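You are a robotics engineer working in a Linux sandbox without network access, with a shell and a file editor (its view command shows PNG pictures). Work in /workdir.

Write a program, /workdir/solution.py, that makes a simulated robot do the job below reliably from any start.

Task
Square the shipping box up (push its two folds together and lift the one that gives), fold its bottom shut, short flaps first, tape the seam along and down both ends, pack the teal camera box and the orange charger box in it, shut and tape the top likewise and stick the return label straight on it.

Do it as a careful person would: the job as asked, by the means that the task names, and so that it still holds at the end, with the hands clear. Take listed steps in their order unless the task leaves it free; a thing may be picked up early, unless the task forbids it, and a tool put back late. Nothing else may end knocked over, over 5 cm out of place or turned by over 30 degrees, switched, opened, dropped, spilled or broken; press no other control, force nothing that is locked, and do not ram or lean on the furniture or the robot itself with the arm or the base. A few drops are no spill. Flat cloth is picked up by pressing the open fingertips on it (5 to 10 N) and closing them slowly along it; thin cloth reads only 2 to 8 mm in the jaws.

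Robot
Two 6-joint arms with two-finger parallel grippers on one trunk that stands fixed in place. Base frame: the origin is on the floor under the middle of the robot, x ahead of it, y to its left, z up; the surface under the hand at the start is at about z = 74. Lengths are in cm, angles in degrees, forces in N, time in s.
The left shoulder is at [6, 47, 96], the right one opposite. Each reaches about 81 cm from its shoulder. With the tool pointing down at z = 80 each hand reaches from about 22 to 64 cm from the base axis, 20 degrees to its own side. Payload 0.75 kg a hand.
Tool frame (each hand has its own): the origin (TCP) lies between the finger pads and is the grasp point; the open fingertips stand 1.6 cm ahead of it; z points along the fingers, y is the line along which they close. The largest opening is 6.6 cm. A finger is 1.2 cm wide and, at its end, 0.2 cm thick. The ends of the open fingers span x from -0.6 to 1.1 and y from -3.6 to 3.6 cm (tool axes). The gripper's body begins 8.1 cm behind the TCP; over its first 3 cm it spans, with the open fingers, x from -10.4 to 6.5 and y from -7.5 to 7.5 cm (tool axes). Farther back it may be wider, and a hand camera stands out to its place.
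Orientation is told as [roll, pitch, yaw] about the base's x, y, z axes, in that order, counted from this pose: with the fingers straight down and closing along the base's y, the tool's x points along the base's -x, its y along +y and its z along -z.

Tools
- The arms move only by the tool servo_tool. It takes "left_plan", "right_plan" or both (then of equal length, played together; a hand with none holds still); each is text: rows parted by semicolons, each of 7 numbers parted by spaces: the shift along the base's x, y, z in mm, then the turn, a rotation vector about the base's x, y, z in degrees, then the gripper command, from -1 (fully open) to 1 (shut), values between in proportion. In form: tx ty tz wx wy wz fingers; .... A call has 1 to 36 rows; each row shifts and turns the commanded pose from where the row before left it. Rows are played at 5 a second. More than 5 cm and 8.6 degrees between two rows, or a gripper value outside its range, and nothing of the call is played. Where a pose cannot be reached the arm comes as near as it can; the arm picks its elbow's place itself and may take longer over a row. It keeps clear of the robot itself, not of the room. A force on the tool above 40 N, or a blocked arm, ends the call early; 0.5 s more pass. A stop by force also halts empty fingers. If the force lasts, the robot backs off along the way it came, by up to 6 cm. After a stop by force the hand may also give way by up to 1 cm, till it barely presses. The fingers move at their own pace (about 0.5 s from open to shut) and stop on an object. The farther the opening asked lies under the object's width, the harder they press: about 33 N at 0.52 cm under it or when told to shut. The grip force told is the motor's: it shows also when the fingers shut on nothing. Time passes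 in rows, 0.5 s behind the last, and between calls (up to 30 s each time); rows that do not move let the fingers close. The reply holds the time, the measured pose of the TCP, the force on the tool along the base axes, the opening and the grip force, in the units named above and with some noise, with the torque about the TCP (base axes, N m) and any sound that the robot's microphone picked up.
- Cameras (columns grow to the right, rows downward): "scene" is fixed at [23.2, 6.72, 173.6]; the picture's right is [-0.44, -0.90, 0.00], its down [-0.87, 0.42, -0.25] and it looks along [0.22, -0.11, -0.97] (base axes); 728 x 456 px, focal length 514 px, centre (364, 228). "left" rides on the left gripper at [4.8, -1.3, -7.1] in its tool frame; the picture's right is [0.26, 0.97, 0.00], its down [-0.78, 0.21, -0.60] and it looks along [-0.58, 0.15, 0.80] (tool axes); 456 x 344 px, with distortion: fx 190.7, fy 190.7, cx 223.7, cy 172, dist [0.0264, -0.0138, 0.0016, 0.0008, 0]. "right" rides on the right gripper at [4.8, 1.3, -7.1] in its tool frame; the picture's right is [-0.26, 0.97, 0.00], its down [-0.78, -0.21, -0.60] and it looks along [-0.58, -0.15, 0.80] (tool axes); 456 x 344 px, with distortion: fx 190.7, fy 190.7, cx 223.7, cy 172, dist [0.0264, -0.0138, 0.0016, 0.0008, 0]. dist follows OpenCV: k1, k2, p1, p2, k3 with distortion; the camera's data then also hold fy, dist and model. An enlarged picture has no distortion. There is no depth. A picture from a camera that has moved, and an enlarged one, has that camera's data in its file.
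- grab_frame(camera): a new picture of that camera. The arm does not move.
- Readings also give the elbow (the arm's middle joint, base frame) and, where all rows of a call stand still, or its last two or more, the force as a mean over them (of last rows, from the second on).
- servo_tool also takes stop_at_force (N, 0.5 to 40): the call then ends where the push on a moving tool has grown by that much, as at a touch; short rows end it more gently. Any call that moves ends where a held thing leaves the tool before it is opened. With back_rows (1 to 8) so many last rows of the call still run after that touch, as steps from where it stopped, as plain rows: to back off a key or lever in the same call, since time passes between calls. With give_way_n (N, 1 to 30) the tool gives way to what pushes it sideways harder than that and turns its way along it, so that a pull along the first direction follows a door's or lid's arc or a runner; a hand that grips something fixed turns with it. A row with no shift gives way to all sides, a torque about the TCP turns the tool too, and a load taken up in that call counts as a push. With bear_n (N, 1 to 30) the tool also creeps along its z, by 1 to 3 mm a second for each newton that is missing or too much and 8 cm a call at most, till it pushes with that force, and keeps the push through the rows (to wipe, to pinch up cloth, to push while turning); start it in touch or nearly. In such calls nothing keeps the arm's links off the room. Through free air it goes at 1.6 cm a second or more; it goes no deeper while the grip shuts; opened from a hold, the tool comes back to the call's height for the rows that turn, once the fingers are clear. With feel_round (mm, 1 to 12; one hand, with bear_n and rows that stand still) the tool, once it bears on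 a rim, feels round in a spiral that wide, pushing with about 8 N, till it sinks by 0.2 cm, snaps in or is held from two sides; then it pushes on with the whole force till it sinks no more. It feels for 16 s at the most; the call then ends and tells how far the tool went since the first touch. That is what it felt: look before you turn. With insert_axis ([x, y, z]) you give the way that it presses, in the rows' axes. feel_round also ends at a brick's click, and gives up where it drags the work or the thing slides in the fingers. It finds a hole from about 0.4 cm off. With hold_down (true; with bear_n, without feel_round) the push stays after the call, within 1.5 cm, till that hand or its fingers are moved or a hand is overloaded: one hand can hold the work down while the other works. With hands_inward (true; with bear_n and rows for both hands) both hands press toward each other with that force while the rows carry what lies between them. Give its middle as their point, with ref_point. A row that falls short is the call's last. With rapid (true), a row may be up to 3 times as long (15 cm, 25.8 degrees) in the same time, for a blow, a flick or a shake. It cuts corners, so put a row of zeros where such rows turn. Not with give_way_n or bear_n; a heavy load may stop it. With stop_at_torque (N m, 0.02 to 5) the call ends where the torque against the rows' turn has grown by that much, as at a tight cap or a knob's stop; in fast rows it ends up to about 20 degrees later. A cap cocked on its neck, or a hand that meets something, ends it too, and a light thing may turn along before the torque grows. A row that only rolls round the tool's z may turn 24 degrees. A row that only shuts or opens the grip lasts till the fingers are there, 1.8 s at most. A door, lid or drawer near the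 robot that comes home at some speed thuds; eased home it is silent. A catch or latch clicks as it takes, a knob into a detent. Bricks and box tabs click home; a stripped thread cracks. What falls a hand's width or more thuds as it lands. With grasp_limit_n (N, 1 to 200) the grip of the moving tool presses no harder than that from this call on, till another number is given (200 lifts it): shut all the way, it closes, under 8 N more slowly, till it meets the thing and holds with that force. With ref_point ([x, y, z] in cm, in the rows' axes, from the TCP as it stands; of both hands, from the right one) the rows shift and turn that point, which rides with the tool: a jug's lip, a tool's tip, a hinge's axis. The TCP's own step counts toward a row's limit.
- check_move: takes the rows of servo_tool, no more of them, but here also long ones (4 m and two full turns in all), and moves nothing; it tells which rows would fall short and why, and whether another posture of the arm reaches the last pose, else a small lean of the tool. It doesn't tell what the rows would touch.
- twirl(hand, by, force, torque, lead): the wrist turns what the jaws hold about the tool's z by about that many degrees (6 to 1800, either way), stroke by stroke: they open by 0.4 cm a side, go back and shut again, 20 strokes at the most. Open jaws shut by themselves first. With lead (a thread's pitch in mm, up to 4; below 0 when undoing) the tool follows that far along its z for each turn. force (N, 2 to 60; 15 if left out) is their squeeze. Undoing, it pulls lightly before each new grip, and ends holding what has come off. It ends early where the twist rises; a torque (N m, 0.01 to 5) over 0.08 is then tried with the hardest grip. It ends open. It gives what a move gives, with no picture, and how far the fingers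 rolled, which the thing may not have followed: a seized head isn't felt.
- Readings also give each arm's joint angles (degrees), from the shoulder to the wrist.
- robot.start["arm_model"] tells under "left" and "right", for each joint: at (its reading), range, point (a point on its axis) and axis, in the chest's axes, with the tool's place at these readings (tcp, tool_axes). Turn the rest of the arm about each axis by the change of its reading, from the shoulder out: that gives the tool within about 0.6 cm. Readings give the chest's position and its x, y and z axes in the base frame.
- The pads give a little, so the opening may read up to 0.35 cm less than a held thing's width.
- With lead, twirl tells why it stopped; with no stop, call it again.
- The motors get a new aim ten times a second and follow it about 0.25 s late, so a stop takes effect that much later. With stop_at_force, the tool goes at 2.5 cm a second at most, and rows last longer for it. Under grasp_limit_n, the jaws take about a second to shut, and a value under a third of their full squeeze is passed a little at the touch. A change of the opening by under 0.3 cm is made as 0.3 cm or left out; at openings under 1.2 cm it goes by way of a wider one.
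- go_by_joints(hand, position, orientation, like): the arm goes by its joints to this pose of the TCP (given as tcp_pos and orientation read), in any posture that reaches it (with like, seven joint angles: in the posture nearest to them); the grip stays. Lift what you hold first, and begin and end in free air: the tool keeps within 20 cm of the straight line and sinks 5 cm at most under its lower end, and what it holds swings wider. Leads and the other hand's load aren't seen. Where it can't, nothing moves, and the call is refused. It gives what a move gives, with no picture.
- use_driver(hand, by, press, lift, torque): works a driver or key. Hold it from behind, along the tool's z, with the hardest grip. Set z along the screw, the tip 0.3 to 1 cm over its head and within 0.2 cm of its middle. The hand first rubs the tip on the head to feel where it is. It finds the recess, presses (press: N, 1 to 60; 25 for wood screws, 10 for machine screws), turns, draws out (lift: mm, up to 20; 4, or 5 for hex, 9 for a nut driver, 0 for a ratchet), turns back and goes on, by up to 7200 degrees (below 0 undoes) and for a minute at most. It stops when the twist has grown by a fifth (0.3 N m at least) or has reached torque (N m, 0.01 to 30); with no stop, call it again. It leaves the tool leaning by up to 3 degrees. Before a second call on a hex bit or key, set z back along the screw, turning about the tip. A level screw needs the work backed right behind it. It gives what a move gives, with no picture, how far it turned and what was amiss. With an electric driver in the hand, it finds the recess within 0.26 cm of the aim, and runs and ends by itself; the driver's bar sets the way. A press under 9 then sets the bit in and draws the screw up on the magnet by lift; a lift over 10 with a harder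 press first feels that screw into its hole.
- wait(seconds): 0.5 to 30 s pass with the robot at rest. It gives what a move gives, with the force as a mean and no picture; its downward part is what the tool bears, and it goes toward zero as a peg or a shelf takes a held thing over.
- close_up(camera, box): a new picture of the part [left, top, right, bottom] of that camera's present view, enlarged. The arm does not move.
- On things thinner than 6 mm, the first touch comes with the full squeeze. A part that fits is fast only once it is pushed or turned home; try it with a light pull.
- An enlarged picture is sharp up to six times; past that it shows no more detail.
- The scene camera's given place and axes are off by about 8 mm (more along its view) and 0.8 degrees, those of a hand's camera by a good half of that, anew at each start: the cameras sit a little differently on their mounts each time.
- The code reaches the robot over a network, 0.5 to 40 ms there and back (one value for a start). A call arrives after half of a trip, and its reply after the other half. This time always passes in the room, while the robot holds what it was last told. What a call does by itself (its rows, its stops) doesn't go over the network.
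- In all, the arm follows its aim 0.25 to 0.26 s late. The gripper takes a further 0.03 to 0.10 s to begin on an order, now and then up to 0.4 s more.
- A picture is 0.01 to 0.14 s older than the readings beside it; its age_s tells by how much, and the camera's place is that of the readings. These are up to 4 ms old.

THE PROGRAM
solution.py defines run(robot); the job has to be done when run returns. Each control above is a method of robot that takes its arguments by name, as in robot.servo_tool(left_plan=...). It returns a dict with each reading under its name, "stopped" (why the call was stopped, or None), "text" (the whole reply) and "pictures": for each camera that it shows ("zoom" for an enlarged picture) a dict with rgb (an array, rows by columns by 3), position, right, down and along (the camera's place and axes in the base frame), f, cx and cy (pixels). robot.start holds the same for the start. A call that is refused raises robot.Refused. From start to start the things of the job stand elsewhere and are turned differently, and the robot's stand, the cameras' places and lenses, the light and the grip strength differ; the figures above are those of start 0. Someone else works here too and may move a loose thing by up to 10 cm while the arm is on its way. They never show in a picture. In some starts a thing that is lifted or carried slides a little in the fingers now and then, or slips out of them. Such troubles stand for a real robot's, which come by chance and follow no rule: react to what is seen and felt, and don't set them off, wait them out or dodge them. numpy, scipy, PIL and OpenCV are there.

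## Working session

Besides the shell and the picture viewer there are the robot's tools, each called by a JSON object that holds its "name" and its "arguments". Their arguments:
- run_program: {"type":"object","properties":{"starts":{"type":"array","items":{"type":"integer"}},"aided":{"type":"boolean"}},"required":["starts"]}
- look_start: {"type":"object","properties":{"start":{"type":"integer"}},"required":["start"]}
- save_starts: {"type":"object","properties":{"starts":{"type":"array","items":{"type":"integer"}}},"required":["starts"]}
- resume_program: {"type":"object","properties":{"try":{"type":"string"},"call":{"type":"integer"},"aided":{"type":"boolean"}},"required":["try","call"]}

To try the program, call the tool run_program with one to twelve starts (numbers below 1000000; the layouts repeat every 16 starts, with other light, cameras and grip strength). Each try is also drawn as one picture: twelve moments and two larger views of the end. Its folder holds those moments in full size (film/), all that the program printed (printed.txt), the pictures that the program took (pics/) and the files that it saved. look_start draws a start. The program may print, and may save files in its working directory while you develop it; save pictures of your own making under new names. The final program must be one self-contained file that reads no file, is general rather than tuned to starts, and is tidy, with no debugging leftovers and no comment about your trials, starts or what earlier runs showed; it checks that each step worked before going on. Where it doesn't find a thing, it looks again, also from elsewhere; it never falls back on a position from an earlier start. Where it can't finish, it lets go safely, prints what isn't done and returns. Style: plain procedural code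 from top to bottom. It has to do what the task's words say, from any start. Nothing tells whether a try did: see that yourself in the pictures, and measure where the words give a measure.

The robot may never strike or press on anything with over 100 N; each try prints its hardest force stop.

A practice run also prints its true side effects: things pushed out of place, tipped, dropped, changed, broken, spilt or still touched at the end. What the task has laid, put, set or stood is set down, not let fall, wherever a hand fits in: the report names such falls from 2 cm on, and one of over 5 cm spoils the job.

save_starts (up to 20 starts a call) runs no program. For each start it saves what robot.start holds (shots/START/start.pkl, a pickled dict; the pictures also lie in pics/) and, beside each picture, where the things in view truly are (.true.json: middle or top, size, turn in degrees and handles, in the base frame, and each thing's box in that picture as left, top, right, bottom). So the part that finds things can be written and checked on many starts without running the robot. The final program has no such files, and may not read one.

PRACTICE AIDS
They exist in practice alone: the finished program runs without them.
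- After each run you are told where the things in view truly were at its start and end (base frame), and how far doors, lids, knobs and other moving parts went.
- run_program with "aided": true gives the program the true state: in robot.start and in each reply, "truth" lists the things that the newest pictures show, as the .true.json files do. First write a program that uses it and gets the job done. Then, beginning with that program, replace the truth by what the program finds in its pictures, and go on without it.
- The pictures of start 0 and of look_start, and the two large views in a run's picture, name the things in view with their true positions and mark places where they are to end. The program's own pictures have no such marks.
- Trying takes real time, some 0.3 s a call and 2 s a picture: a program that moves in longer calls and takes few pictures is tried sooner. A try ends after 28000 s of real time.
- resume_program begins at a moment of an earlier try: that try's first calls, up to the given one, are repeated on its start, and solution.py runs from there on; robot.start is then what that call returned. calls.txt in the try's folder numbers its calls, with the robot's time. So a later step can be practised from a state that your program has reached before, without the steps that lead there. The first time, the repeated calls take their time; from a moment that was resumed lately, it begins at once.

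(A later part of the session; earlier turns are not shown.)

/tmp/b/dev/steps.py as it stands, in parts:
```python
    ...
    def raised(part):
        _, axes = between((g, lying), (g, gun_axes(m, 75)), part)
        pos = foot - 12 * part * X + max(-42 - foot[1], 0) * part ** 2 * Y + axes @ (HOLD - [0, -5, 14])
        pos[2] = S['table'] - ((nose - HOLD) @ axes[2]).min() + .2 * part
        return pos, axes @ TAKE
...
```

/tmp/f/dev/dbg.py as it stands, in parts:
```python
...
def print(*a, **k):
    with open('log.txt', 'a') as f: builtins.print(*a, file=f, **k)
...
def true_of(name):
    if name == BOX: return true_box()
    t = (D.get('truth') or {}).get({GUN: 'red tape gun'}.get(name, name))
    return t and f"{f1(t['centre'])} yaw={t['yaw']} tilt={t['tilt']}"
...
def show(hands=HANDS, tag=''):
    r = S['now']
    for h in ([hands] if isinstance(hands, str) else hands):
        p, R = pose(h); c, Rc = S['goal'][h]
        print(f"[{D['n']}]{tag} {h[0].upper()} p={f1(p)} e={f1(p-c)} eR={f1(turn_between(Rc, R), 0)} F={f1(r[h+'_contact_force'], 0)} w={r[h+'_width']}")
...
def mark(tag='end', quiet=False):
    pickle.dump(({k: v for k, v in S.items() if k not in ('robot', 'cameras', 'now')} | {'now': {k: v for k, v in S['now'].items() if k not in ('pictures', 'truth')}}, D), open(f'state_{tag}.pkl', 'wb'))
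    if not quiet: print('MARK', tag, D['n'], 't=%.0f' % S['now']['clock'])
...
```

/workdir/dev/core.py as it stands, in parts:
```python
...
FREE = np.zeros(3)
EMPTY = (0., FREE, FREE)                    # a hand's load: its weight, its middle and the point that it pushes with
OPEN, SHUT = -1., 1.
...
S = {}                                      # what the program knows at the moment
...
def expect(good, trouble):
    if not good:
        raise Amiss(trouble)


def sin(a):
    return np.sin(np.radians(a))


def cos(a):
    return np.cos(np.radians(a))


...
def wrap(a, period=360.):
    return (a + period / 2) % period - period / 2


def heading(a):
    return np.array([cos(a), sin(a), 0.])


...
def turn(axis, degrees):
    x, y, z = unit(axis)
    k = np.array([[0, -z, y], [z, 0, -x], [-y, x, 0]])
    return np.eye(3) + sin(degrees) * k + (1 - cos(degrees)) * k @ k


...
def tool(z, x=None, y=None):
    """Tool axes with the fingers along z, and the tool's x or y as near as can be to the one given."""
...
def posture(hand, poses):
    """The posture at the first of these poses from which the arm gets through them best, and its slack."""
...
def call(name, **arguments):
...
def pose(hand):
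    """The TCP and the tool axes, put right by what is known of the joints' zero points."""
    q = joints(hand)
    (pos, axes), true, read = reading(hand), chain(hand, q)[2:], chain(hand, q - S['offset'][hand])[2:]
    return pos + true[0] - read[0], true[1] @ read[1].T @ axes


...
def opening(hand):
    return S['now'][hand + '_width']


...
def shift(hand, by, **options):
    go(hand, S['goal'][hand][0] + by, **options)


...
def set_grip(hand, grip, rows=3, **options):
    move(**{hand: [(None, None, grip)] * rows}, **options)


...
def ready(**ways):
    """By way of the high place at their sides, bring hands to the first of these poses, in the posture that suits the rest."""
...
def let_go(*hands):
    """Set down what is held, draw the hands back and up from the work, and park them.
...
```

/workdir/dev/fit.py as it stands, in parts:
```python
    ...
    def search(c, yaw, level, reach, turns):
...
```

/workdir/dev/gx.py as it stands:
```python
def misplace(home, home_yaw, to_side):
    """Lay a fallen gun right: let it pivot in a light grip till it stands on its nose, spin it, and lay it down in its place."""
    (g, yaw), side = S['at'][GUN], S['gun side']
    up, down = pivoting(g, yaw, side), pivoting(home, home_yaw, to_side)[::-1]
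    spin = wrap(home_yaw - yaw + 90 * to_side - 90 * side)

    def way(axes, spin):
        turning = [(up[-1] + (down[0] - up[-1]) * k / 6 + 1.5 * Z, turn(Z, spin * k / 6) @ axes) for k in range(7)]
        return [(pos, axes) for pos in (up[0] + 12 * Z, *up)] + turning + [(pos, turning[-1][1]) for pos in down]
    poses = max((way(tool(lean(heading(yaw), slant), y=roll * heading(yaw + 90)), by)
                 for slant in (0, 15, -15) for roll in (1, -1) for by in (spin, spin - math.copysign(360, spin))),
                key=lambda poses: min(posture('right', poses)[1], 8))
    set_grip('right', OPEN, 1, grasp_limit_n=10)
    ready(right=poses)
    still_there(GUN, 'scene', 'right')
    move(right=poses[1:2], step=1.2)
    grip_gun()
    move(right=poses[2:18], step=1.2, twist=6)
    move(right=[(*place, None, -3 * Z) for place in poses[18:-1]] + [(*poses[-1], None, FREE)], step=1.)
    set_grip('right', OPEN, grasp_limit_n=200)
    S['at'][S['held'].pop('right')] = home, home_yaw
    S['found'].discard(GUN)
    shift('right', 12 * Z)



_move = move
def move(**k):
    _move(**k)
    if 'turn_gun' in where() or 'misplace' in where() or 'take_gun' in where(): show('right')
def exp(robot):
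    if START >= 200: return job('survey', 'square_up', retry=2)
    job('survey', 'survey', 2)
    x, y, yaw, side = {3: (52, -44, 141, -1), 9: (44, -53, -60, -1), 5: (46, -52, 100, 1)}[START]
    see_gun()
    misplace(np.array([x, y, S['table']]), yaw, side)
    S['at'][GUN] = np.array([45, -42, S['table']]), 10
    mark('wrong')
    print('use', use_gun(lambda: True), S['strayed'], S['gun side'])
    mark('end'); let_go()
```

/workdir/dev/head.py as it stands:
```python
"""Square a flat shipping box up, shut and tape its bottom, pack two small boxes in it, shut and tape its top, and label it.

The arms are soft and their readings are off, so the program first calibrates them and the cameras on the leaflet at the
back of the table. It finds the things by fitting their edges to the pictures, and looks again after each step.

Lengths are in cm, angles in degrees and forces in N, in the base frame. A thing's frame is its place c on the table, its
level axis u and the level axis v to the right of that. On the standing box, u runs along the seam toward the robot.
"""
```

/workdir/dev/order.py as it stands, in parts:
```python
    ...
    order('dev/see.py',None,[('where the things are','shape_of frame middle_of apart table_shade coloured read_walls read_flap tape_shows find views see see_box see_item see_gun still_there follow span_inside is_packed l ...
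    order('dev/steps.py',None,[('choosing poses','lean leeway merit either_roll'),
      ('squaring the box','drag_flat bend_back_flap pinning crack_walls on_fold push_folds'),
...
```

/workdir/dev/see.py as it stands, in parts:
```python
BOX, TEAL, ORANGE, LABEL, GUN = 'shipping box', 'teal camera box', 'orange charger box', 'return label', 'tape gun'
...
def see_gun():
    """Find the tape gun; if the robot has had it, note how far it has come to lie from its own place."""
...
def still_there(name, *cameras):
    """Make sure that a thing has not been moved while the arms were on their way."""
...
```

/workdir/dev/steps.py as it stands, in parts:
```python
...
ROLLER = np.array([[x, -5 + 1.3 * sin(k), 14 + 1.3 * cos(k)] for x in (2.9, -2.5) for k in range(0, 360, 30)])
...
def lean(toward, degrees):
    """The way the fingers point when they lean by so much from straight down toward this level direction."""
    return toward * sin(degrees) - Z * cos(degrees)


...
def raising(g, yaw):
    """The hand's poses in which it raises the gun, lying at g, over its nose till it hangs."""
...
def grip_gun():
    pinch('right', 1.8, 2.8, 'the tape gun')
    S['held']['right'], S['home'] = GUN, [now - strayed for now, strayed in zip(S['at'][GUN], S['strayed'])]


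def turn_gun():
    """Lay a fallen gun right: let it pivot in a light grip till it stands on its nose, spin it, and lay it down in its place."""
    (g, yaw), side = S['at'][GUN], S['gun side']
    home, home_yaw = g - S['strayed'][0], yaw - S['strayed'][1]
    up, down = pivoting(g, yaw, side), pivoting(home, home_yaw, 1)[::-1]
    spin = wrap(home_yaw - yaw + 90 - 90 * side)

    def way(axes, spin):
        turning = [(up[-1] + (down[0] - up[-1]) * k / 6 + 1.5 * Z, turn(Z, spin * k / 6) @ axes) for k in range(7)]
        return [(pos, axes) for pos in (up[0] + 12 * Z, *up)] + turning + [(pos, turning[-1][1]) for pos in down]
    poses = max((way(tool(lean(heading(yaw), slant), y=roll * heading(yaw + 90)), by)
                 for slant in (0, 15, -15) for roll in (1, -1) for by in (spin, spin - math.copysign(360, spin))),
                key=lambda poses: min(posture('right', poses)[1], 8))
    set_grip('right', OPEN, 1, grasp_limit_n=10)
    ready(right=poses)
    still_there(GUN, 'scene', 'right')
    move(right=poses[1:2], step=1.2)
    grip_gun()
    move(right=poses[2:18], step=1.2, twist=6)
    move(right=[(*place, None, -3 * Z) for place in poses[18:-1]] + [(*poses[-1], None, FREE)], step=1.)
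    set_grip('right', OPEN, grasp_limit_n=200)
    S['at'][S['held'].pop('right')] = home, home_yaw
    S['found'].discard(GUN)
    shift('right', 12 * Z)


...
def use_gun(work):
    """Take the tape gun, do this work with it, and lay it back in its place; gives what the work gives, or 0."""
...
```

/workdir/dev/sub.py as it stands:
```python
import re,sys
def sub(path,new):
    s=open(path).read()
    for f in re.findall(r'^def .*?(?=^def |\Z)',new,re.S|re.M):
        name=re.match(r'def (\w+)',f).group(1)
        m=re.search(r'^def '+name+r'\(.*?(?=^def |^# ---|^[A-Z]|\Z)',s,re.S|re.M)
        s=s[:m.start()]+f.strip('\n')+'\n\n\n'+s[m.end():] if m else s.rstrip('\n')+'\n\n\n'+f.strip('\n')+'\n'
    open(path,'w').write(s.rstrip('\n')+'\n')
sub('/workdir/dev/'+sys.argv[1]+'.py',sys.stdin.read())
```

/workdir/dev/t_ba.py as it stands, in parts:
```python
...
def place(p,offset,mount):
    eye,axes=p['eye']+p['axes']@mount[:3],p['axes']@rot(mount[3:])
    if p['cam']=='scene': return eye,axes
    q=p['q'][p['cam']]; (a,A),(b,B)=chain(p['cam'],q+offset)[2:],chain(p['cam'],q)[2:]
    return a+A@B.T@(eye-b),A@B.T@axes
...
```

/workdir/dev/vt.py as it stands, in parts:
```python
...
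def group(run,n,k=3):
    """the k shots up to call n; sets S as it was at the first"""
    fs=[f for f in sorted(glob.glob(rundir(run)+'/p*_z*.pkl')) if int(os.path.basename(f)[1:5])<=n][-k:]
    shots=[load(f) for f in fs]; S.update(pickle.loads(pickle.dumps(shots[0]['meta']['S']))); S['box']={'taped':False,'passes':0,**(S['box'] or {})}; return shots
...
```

View /workdir/pics/m.png

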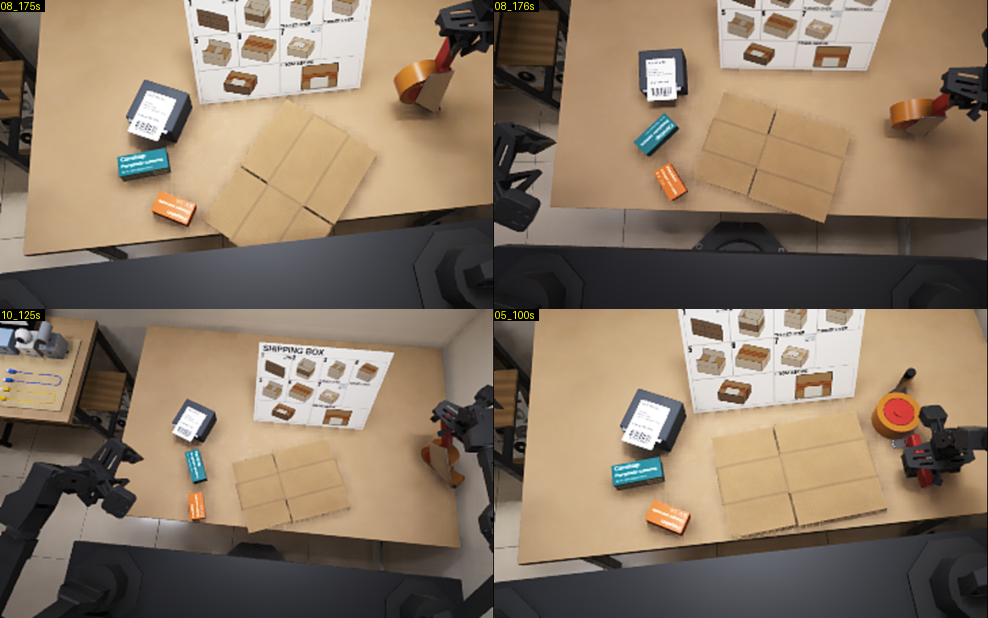

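```bash
cd /workdir && python3 dev/sub.py steps <<'E'
def pivoting(g, yaw, side):
    """The way of a spot near the handle's end while the gun, lying at g, is stood on its nose; at first the nose is drawn in."""
    along, spot, way = heading(yaw), np.array([.6, -1.7, -11]), []
    for a in range(0, 91, 10):
        axes = tool(along * cos(a) - Z * sin(a), y=side * heading(yaw + 90))
        way.append(g + (14 - 10 * min(a / 35, 1)) * along + axes @ (spot - 14 * Z))
        way[-1][2] = S['table'] - ((ROLLER - spot) @ axes[2]).min()
    return way


def turn_gun():
    """Lay a fallen gun right: let it pivot in a light grip till it hangs, spin it, swing its nose out, and lay it in its place."""
    (g, yaw), side = S['at'][GUN], S['gun side']
    home, home_yaw = g - S['strayed'][0], yaw - S['strayed'][1]
    up, end, along = pivoting(g, yaw, side), pivoting(home, home_yaw, 1)[0], heading(home_yaw)
    top, spin = end + 8 * along + (up[-1][2] + 2 - end[2]) * Z, wrap(home_yaw - yaw + 90 - 90 * side)

    def way(axes, spin):
        turning = [(up[-1] + 2 * Z + (top - up[-1] - 2 * Z) * k / 6, turn(Z, spin * k / 6) @ axes) for k in range(7)]
        laying = [(end + (top - end) * high, turn(np.cross(along, Z), pitch) @ turning[-1][1])
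                  for high, pitch in ((1, 50), (.7, 50), (.45, 40), (.2, 15), (0, 0))]
        return [(pos, axes) for pos in (up[0] + 12 * Z, *up)] + turning + laying
    poses = max((way(tool(lean(heading(yaw), slant), y=roll * heading(yaw + 90)), by)
                 for slant in (0, 15, -15) for roll in (1, -1) for by in (spin, spin - math.copysign(360, spin))),
                key=lambda poses: min(posture('right', poses)[1], 8))
    set_grip('right', OPEN, 1, grasp_limit_n=9)
    ready(right=poses)
    still_there(GUN, 'scene', 'right')
    move(right=poses[1:2], step=1.2)
    grip_gun()
    move(right=poses[2:12], step=1.2)
    call('wait', seconds=2)
    set_grip('right', SHUT, grasp_limit_n=200)
    move(right=poses[12:19], step=1.2, twist=6)
    move(right=poses[19:], step=1., twist=4)
    release_gun((home, home_yaw))
    S['found'].discard(GUN)


def return_gun():
    """Lay the gun down in its own place, the way that it was raised."""
    way, up = raising(*S['home']), S['goal']['right'][0] + 2.5 * Z
    pos, axes = way[-1]
    move(right=[(up, None, None, FREE), (up - max(up[1] + 32, 0) * Y,), (pos + 8 * Z, axes), (pos + 1.5 * Z,)], step=2, twist=5)
    S['load']['right'] = EMPTY
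    move(right=way[::-1], step=1.2, twist=4)
    release_gun(tuple(S['home']))
E
python3 - <<'E'
import re
s=open('dev/steps.py').read()
s=s.replace('def turn_gun():','''def release_gun(place):
    expect(pose('right')[0][2] < S['table'] + 6, 'the tape gun has not come down on the table')
    set_grip('right', OPEN)
    S['at'][S['held'].pop('right')] = place
    shift('right', 12 * Z)


def turn_gun():''')
open('dev/steps.py','w').write(s)
f=re.search(r'def turn_gun\(\):.*?\n\n\ndef ',s,re.S).group(0)[:-4]
f=f.replace('def turn_gun():','def misplace(home, home_yaw, to_side):').replace("    home, home_yaw = g - S['strayed'][0], yaw - S['strayed'][1]\n","").replace("pivoting(home, home_yaw, 1)","pivoting(home, home_yaw, to_side)").replace("+ 90 - 90 * side","+ 90 * to_side - 90 * side")
open('dev/gx.py','w').write(f+'''
_move = move
def move(**k):
    _move(**k)
    if opening('right') < 5: show('right'); print('    ', true_of(GUN))
def exp(robot):
    S['at'][BOX] = S['at'][BOX][0], 174
    see_gun()
    misplace(np.array([50, -43, S['table']]), 55, -1)
    S['at'][GUN] = np.array([45, -42, S['table']]), 10
    mark('wrong')
    print('use', use_gun(lambda: True), S['strayed'], S['gun side'])
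    mark('end'); let_go()
''')
E
python3 final.py; python3 build.py dev/gx.py 126_start3 end
```

```text
lines 2136 unused [] twice set()
imports unused []
RESUME 126_start3 call 38
```

{"name": "resume_program", "arguments": {"try": "126_start3", "call": 38, "aided": true}}

```text
start 3: the program ran to its end; ended at 248 s after 78 calls; force stops 0; side effects: none; picture: runs/127_start3/film.png
truly, at the start (base frame, cm): shipping box middle [41.5, 0.0, 74.2], turned -70.0 degrees; teal camera box middle [47.2, 26.9, 76.1], turned -158.0 degrees; shipping box inside top [37.3, -1.5, 82.3], turned -70.0 degrees; orange charger box middle [33.0, 24.6, 75.7], turned 14.0 degrees; return label middle [61.4, 30.5, 81.5], turned -112.0 degrees; shipping box left bottom flap middle [32.3, -0.1, 74.8], turned to 0.0 degrees (shut 90.0, open 0.0); shipping box front bottom flap middle [32.9, -3.1, 74.2], turned to 0.0 degrees (shut 90.0, open 0.0); shipping box left wall middle [40.5, 2.8, 74.8], turned to 2.0 degrees (shut 90.0, open 0.0); shipping box back bottom flap middle [38.3, -18.2, 75.1], turned to 0.0 degrees (shut 90.0, open 0.0); shipping box back wall middle [46.9, -15.1, 75.1], turned to 178.0 degrees (shut 90.0, open 0.0); shipping box left top flap middle [48.7, 5.8, 74.8], turned to 0.0 degrees (shut 90.0, open 0.0); shipping box front top flap middle [50.1, 3.0, 74.2], turned to 0.0 degrees (shut 90.0, open 0.0); shipping box back top flap middle [55.5, -12.0, 75.1], turned to 0.0 degrees (shut 90.0, open 0.0); label feeder middle [63.8, 29.5, 77.7], turned -112.0 degrees
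truly, at the end (base frame, cm): shipping box middle [41.5, 0.0, 74.2], turned -70.0 degrees; teal camera box middle [47.2, 26.9, 76.1], turned -158.0 degrees; shipping box inside top [37.3, -1.5, 82.3], turned -70.0 degrees; orange charger box middle [33.0, 24.6, 75.7], turned 14.0 degrees; return label middle [61.4, 30.5, 81.5], turned -112.0 degrees; red tape gun middle [49.8, -44.9, 76.9], turned 19.0 degrees; shipping box right bottom flap middle [39.7, -20.9, 74.5], turned to -0.0 degrees (shut 90.0, open 0.0); shipping box back bottom flap middle [38.3, -18.2, 75.1], turned to 0.0 degrees (shut 90.0, open 0.0); label feeder middle [63.8, 29.5, 77.7], turned -112.0 degrees
truly, parts that move: shipping box left bottom flap turns from 90 (shut) to 0 (open) degrees: 0 at the start, 0 to 0 on the way, 0 at the end; shipping box front bottom flap turns from 90 (shut) to 0 (open) degrees: 0 at the start, 0 to 0 on the way, 0 at the end; shipping box left wall turns from 90 (shut) to 0 (open) degrees: 2 at the start, 2 to 2 on the way, 2 at the end; shipping box back bottom flap turns from 90 (shut) to 0 (open) degrees: 0 at the start, 0 to 0 on the way, 0 at the end; shipping box back wall turns from 90 (shut) to 0 (open) degrees: 178 at the start, 178 to 178 on the way, 178 at the end; shipping box left top flap turns from 90 (shut) to 0 (open) degrees: 0 at the start, 0 to 0 on the way, 0 at the end; shipping box front top flap turns from 90 (shut) to 0 (open) degrees: 0 at the start, 0 to 0 on the way, 0 at the end; shipping box back top flap turns from 90 (shut) to 0 (open) degrees: 0 at the start, 0 to 0 on the way, 0 at the end
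```

```bash
cd /workdir; cut -c1-170 runs/127*/log.txt
```

```text
[42] saw tape sr 49.6 -46.0 17 q=0.39/1.00  | T 49.7 -45.2 76.9 yaw=17.0 tilt=0
[50] R p=39.3 -50.9 76.3 e=-0.2 -0.0 -0.1 eR=0 0 -0 F=-2 1 4 w=2.19
     49.8 -45.3 76.9 yaw=18.0 tilt=0
[52] R p=53.3 -46.5 102.2 e=0.0 0.1 -0.1 eR=0 0 -0 F=-14 -1 -9 w=2.17
     52.2 -44.6 89.7 yaw=-160.0 tilt=100
[54] R p=53.4 -46.5 102.3 e=0.1 0.1 -0.1 eR=-0 0 -0 F=-11 -0 -7 w=2.17
     52.3 -44.6 89.7 yaw=-159.0 tilt=100
[55] R p=46.9 -44.6 101.8 e=-0.0 -0.1 -0.6 eR=-1 1 -0 F=6 -1 -3 w=2.17
     51.0 -41.2 90.1 yaw=55.0 tilt=114
[56] R p=42.9 -50.5 78.3 e=0.7 0.6 1.1 eR=-0 -2 0 F=-13 3 23 w=2.18
     51.2 -41.2 76.7 yaw=56.0 tilt=176
MARK wrong 58 t=119
[67] saw tape sr 51.1 -41.6 55 q=0.35/0.94  | T 51.1 -41.1 76.7 yaw=56.0 tilt=176
[75] R p=43.3 -49.6 77.2 e=-0.1 0.0 0.1 eR=-0 0 0 F=-3 0 4 w=2.21
     51.1 -41.1 76.7 yaw=55.0 tilt=176
[77] R p=52.5 -36.8 102.3 e=0.2 0.1 -0.0 eR=-0 -0 0 F=-15 -2 -9 w=2.19
     53.8 -37.6 89.7 yaw=44.0 tilt=91
[79] R p=52.6 -36.8 102.4 e=0.2 0.1 0.0 eR=-0 -0 0 F=-10 -2 -9 w=2.17
     53.9 -37.6 89.8 yaw=43.0 tilt=91
[81] R p=47.3 -48.5 101.8 e=0.1 0.0 -0.5 eR=-1 1 0 F=10 -3 -4 w=2.17
     52.8 -44.5 90.9 yaw=15.0 tilt=66
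[82] R p=40.2 -50.7 76.8 e=0.6 0.2 0.5 eR=0 -1 0 F=-7 1 8 w=2.19
     51.2 -45.0 77.2 yaw=18.0 tilt=4
[93] saw tape sr 50.9 -45.7 18 q=0.39/0.99  | T 51.1 -45.0 76.9 yaw=18.0 tilt=0
[101] R p=44.9 -49.3 76.0 e=-0.2 0.1 -0.1 eR=0 0 0 F=4 0 5 w=2.17
     51.1 -45.0 76.9 yaw=18.0 tilt=0
[102] R p=42.8 -44.0 80.8 e=-0.2 0.0 -0.5 eR=-0 1 -0 F=2 0 -9 w=2.17
     49.8 -41.6 80.8 yaw=4.0 tilt=19
[103] R p=43.9 -39.0 89.0 e=-0.2 0.0 -0.3 eR=-1 1 -0 F=-10 2 -1 w=2.17
     50.6 -38.7 86.5 yaw=-11.0 tilt=48
[104] R p=51.6 -41.0 96.1 e=-0.1 0.0 -0.0 eR=0 -0 -0 F=-1 -0 4 w=2.17
     55.2 -41.1 90.2 yaw=-2.0 tilt=91
[105] R p=51.7 -41.2 107.8 e=0.0 -0.2 -0.4 eR=0 0 -0 F=2 -0 -11 w=2.17
     55.2 -41.2 101.7 yaw=-2.0 tilt=91
[106] R p=50.2 -40.8 97.9 e=-0.2 0.2 0.2 eR=0 -0 0 F=1 -0 -0 w=2.17
     53.8 -40.9 91.9 yaw=-2.0 tilt=91
[108] R p=43.7 -49.2 76.1 e=-0.2 0.3 -0.1 eR=0 1 1 F=2 0 7 w=2.18
     49.8 -44.9 76.9 yaw=19.0 tilt=0
[115] saw tape sr 49.6 -45.7 19 q=0.37/0.95  | T 49.8 -44.9 76.9 yaw=19.0 tilt=0
use True (array([0.  , 0.29, 0.  ]), np.float64(2.1408693214485197)) 1
MARK end 115 t=246
real 275
```

```bash
cd /workdir && ./bk h && python3 final.py && wc -l solution.py && python3 -c "import ast;ast.parse(open('solution.py').read())" && tail -60 solution.py
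```

```text
lines 2136 unused [] twice set()
imports unused []
2136 solution.py


def pack_orange():
    """Pack the orange box beside the teal one; on top of it, if that has come to lie so that it leaves no room."""
    span = span_inside(TEAL)
    room = {slot: min(max(span[0] - slot, slot - span[1]), 3) if span else 3 for slot in (-1.1, -3.5, 4.8)}
    slot = max(room, key=room.get)
    pack_item(ORANGE, slot, HEIGHTS[TEAL] * (room[slot] < 2.3))


def seal_top():
    to, yaw = taping_place()
    if off_by(BOX, to, yaw) > 1.5 and max(long_flaps().values()) < 35:
        spread_long_flaps(to, yaw)
        see_box()
    shut_top()
    tape()


def put_label():
    see(LABEL, ('scene', 'left'), ('left',))
    if label_waits() is not False:
        stick_label(take_label())
    park(*HANDS)
    see_box()
    askew = label_on_box()
    expect(askew is not None, 'the label does not show on the box')
    if askew > 10:
        print('The label lies askew by %.0f degrees.' % askew)


JOB = ((survey, 'find the things'), (make_room, 'make room'), (loosen_creases, 'loosen the creases'), (square_up, 'square the box up'),
       (stand_box, 'stand it on end'), (fold_bottom_short_flaps, 'fold the short bottom flaps'), (seal_bottom, 'shut and tape the bottom'),
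       (turn_upright, 'turn the box over'), (open_top, 'open the top'), (pack_teal, 'pack the teal camera box'),
       (pack_orange, 'pack the orange charger box'), (seal_top, 'shut and tape the top'), (put_label, 'stick the label on'))


def attempt(step, times=4):
    """Try a step a few times, letting go and looking at the box anew after each trouble; tells whether it worked."""
    for tries in range(times):
        try:
            if tries:
                let_go()
                if step not in (survey, let_go):
                    see_box()
            step()
            return True
        except (Amiss, ValueError, cv2.error) as trouble:
            print('Trouble:', trouble)
    return False


def run(robot):
    begin(robot)
    for k, (step, what) in enumerate(JOB):
        if not attempt(step):
            print('Not done:', '; '.join(left for _, left in JOB[k:]))
            break
        print('Done after %.0f s: %s' % (S['now']['clock'], what))
    attempt(let_go)
```

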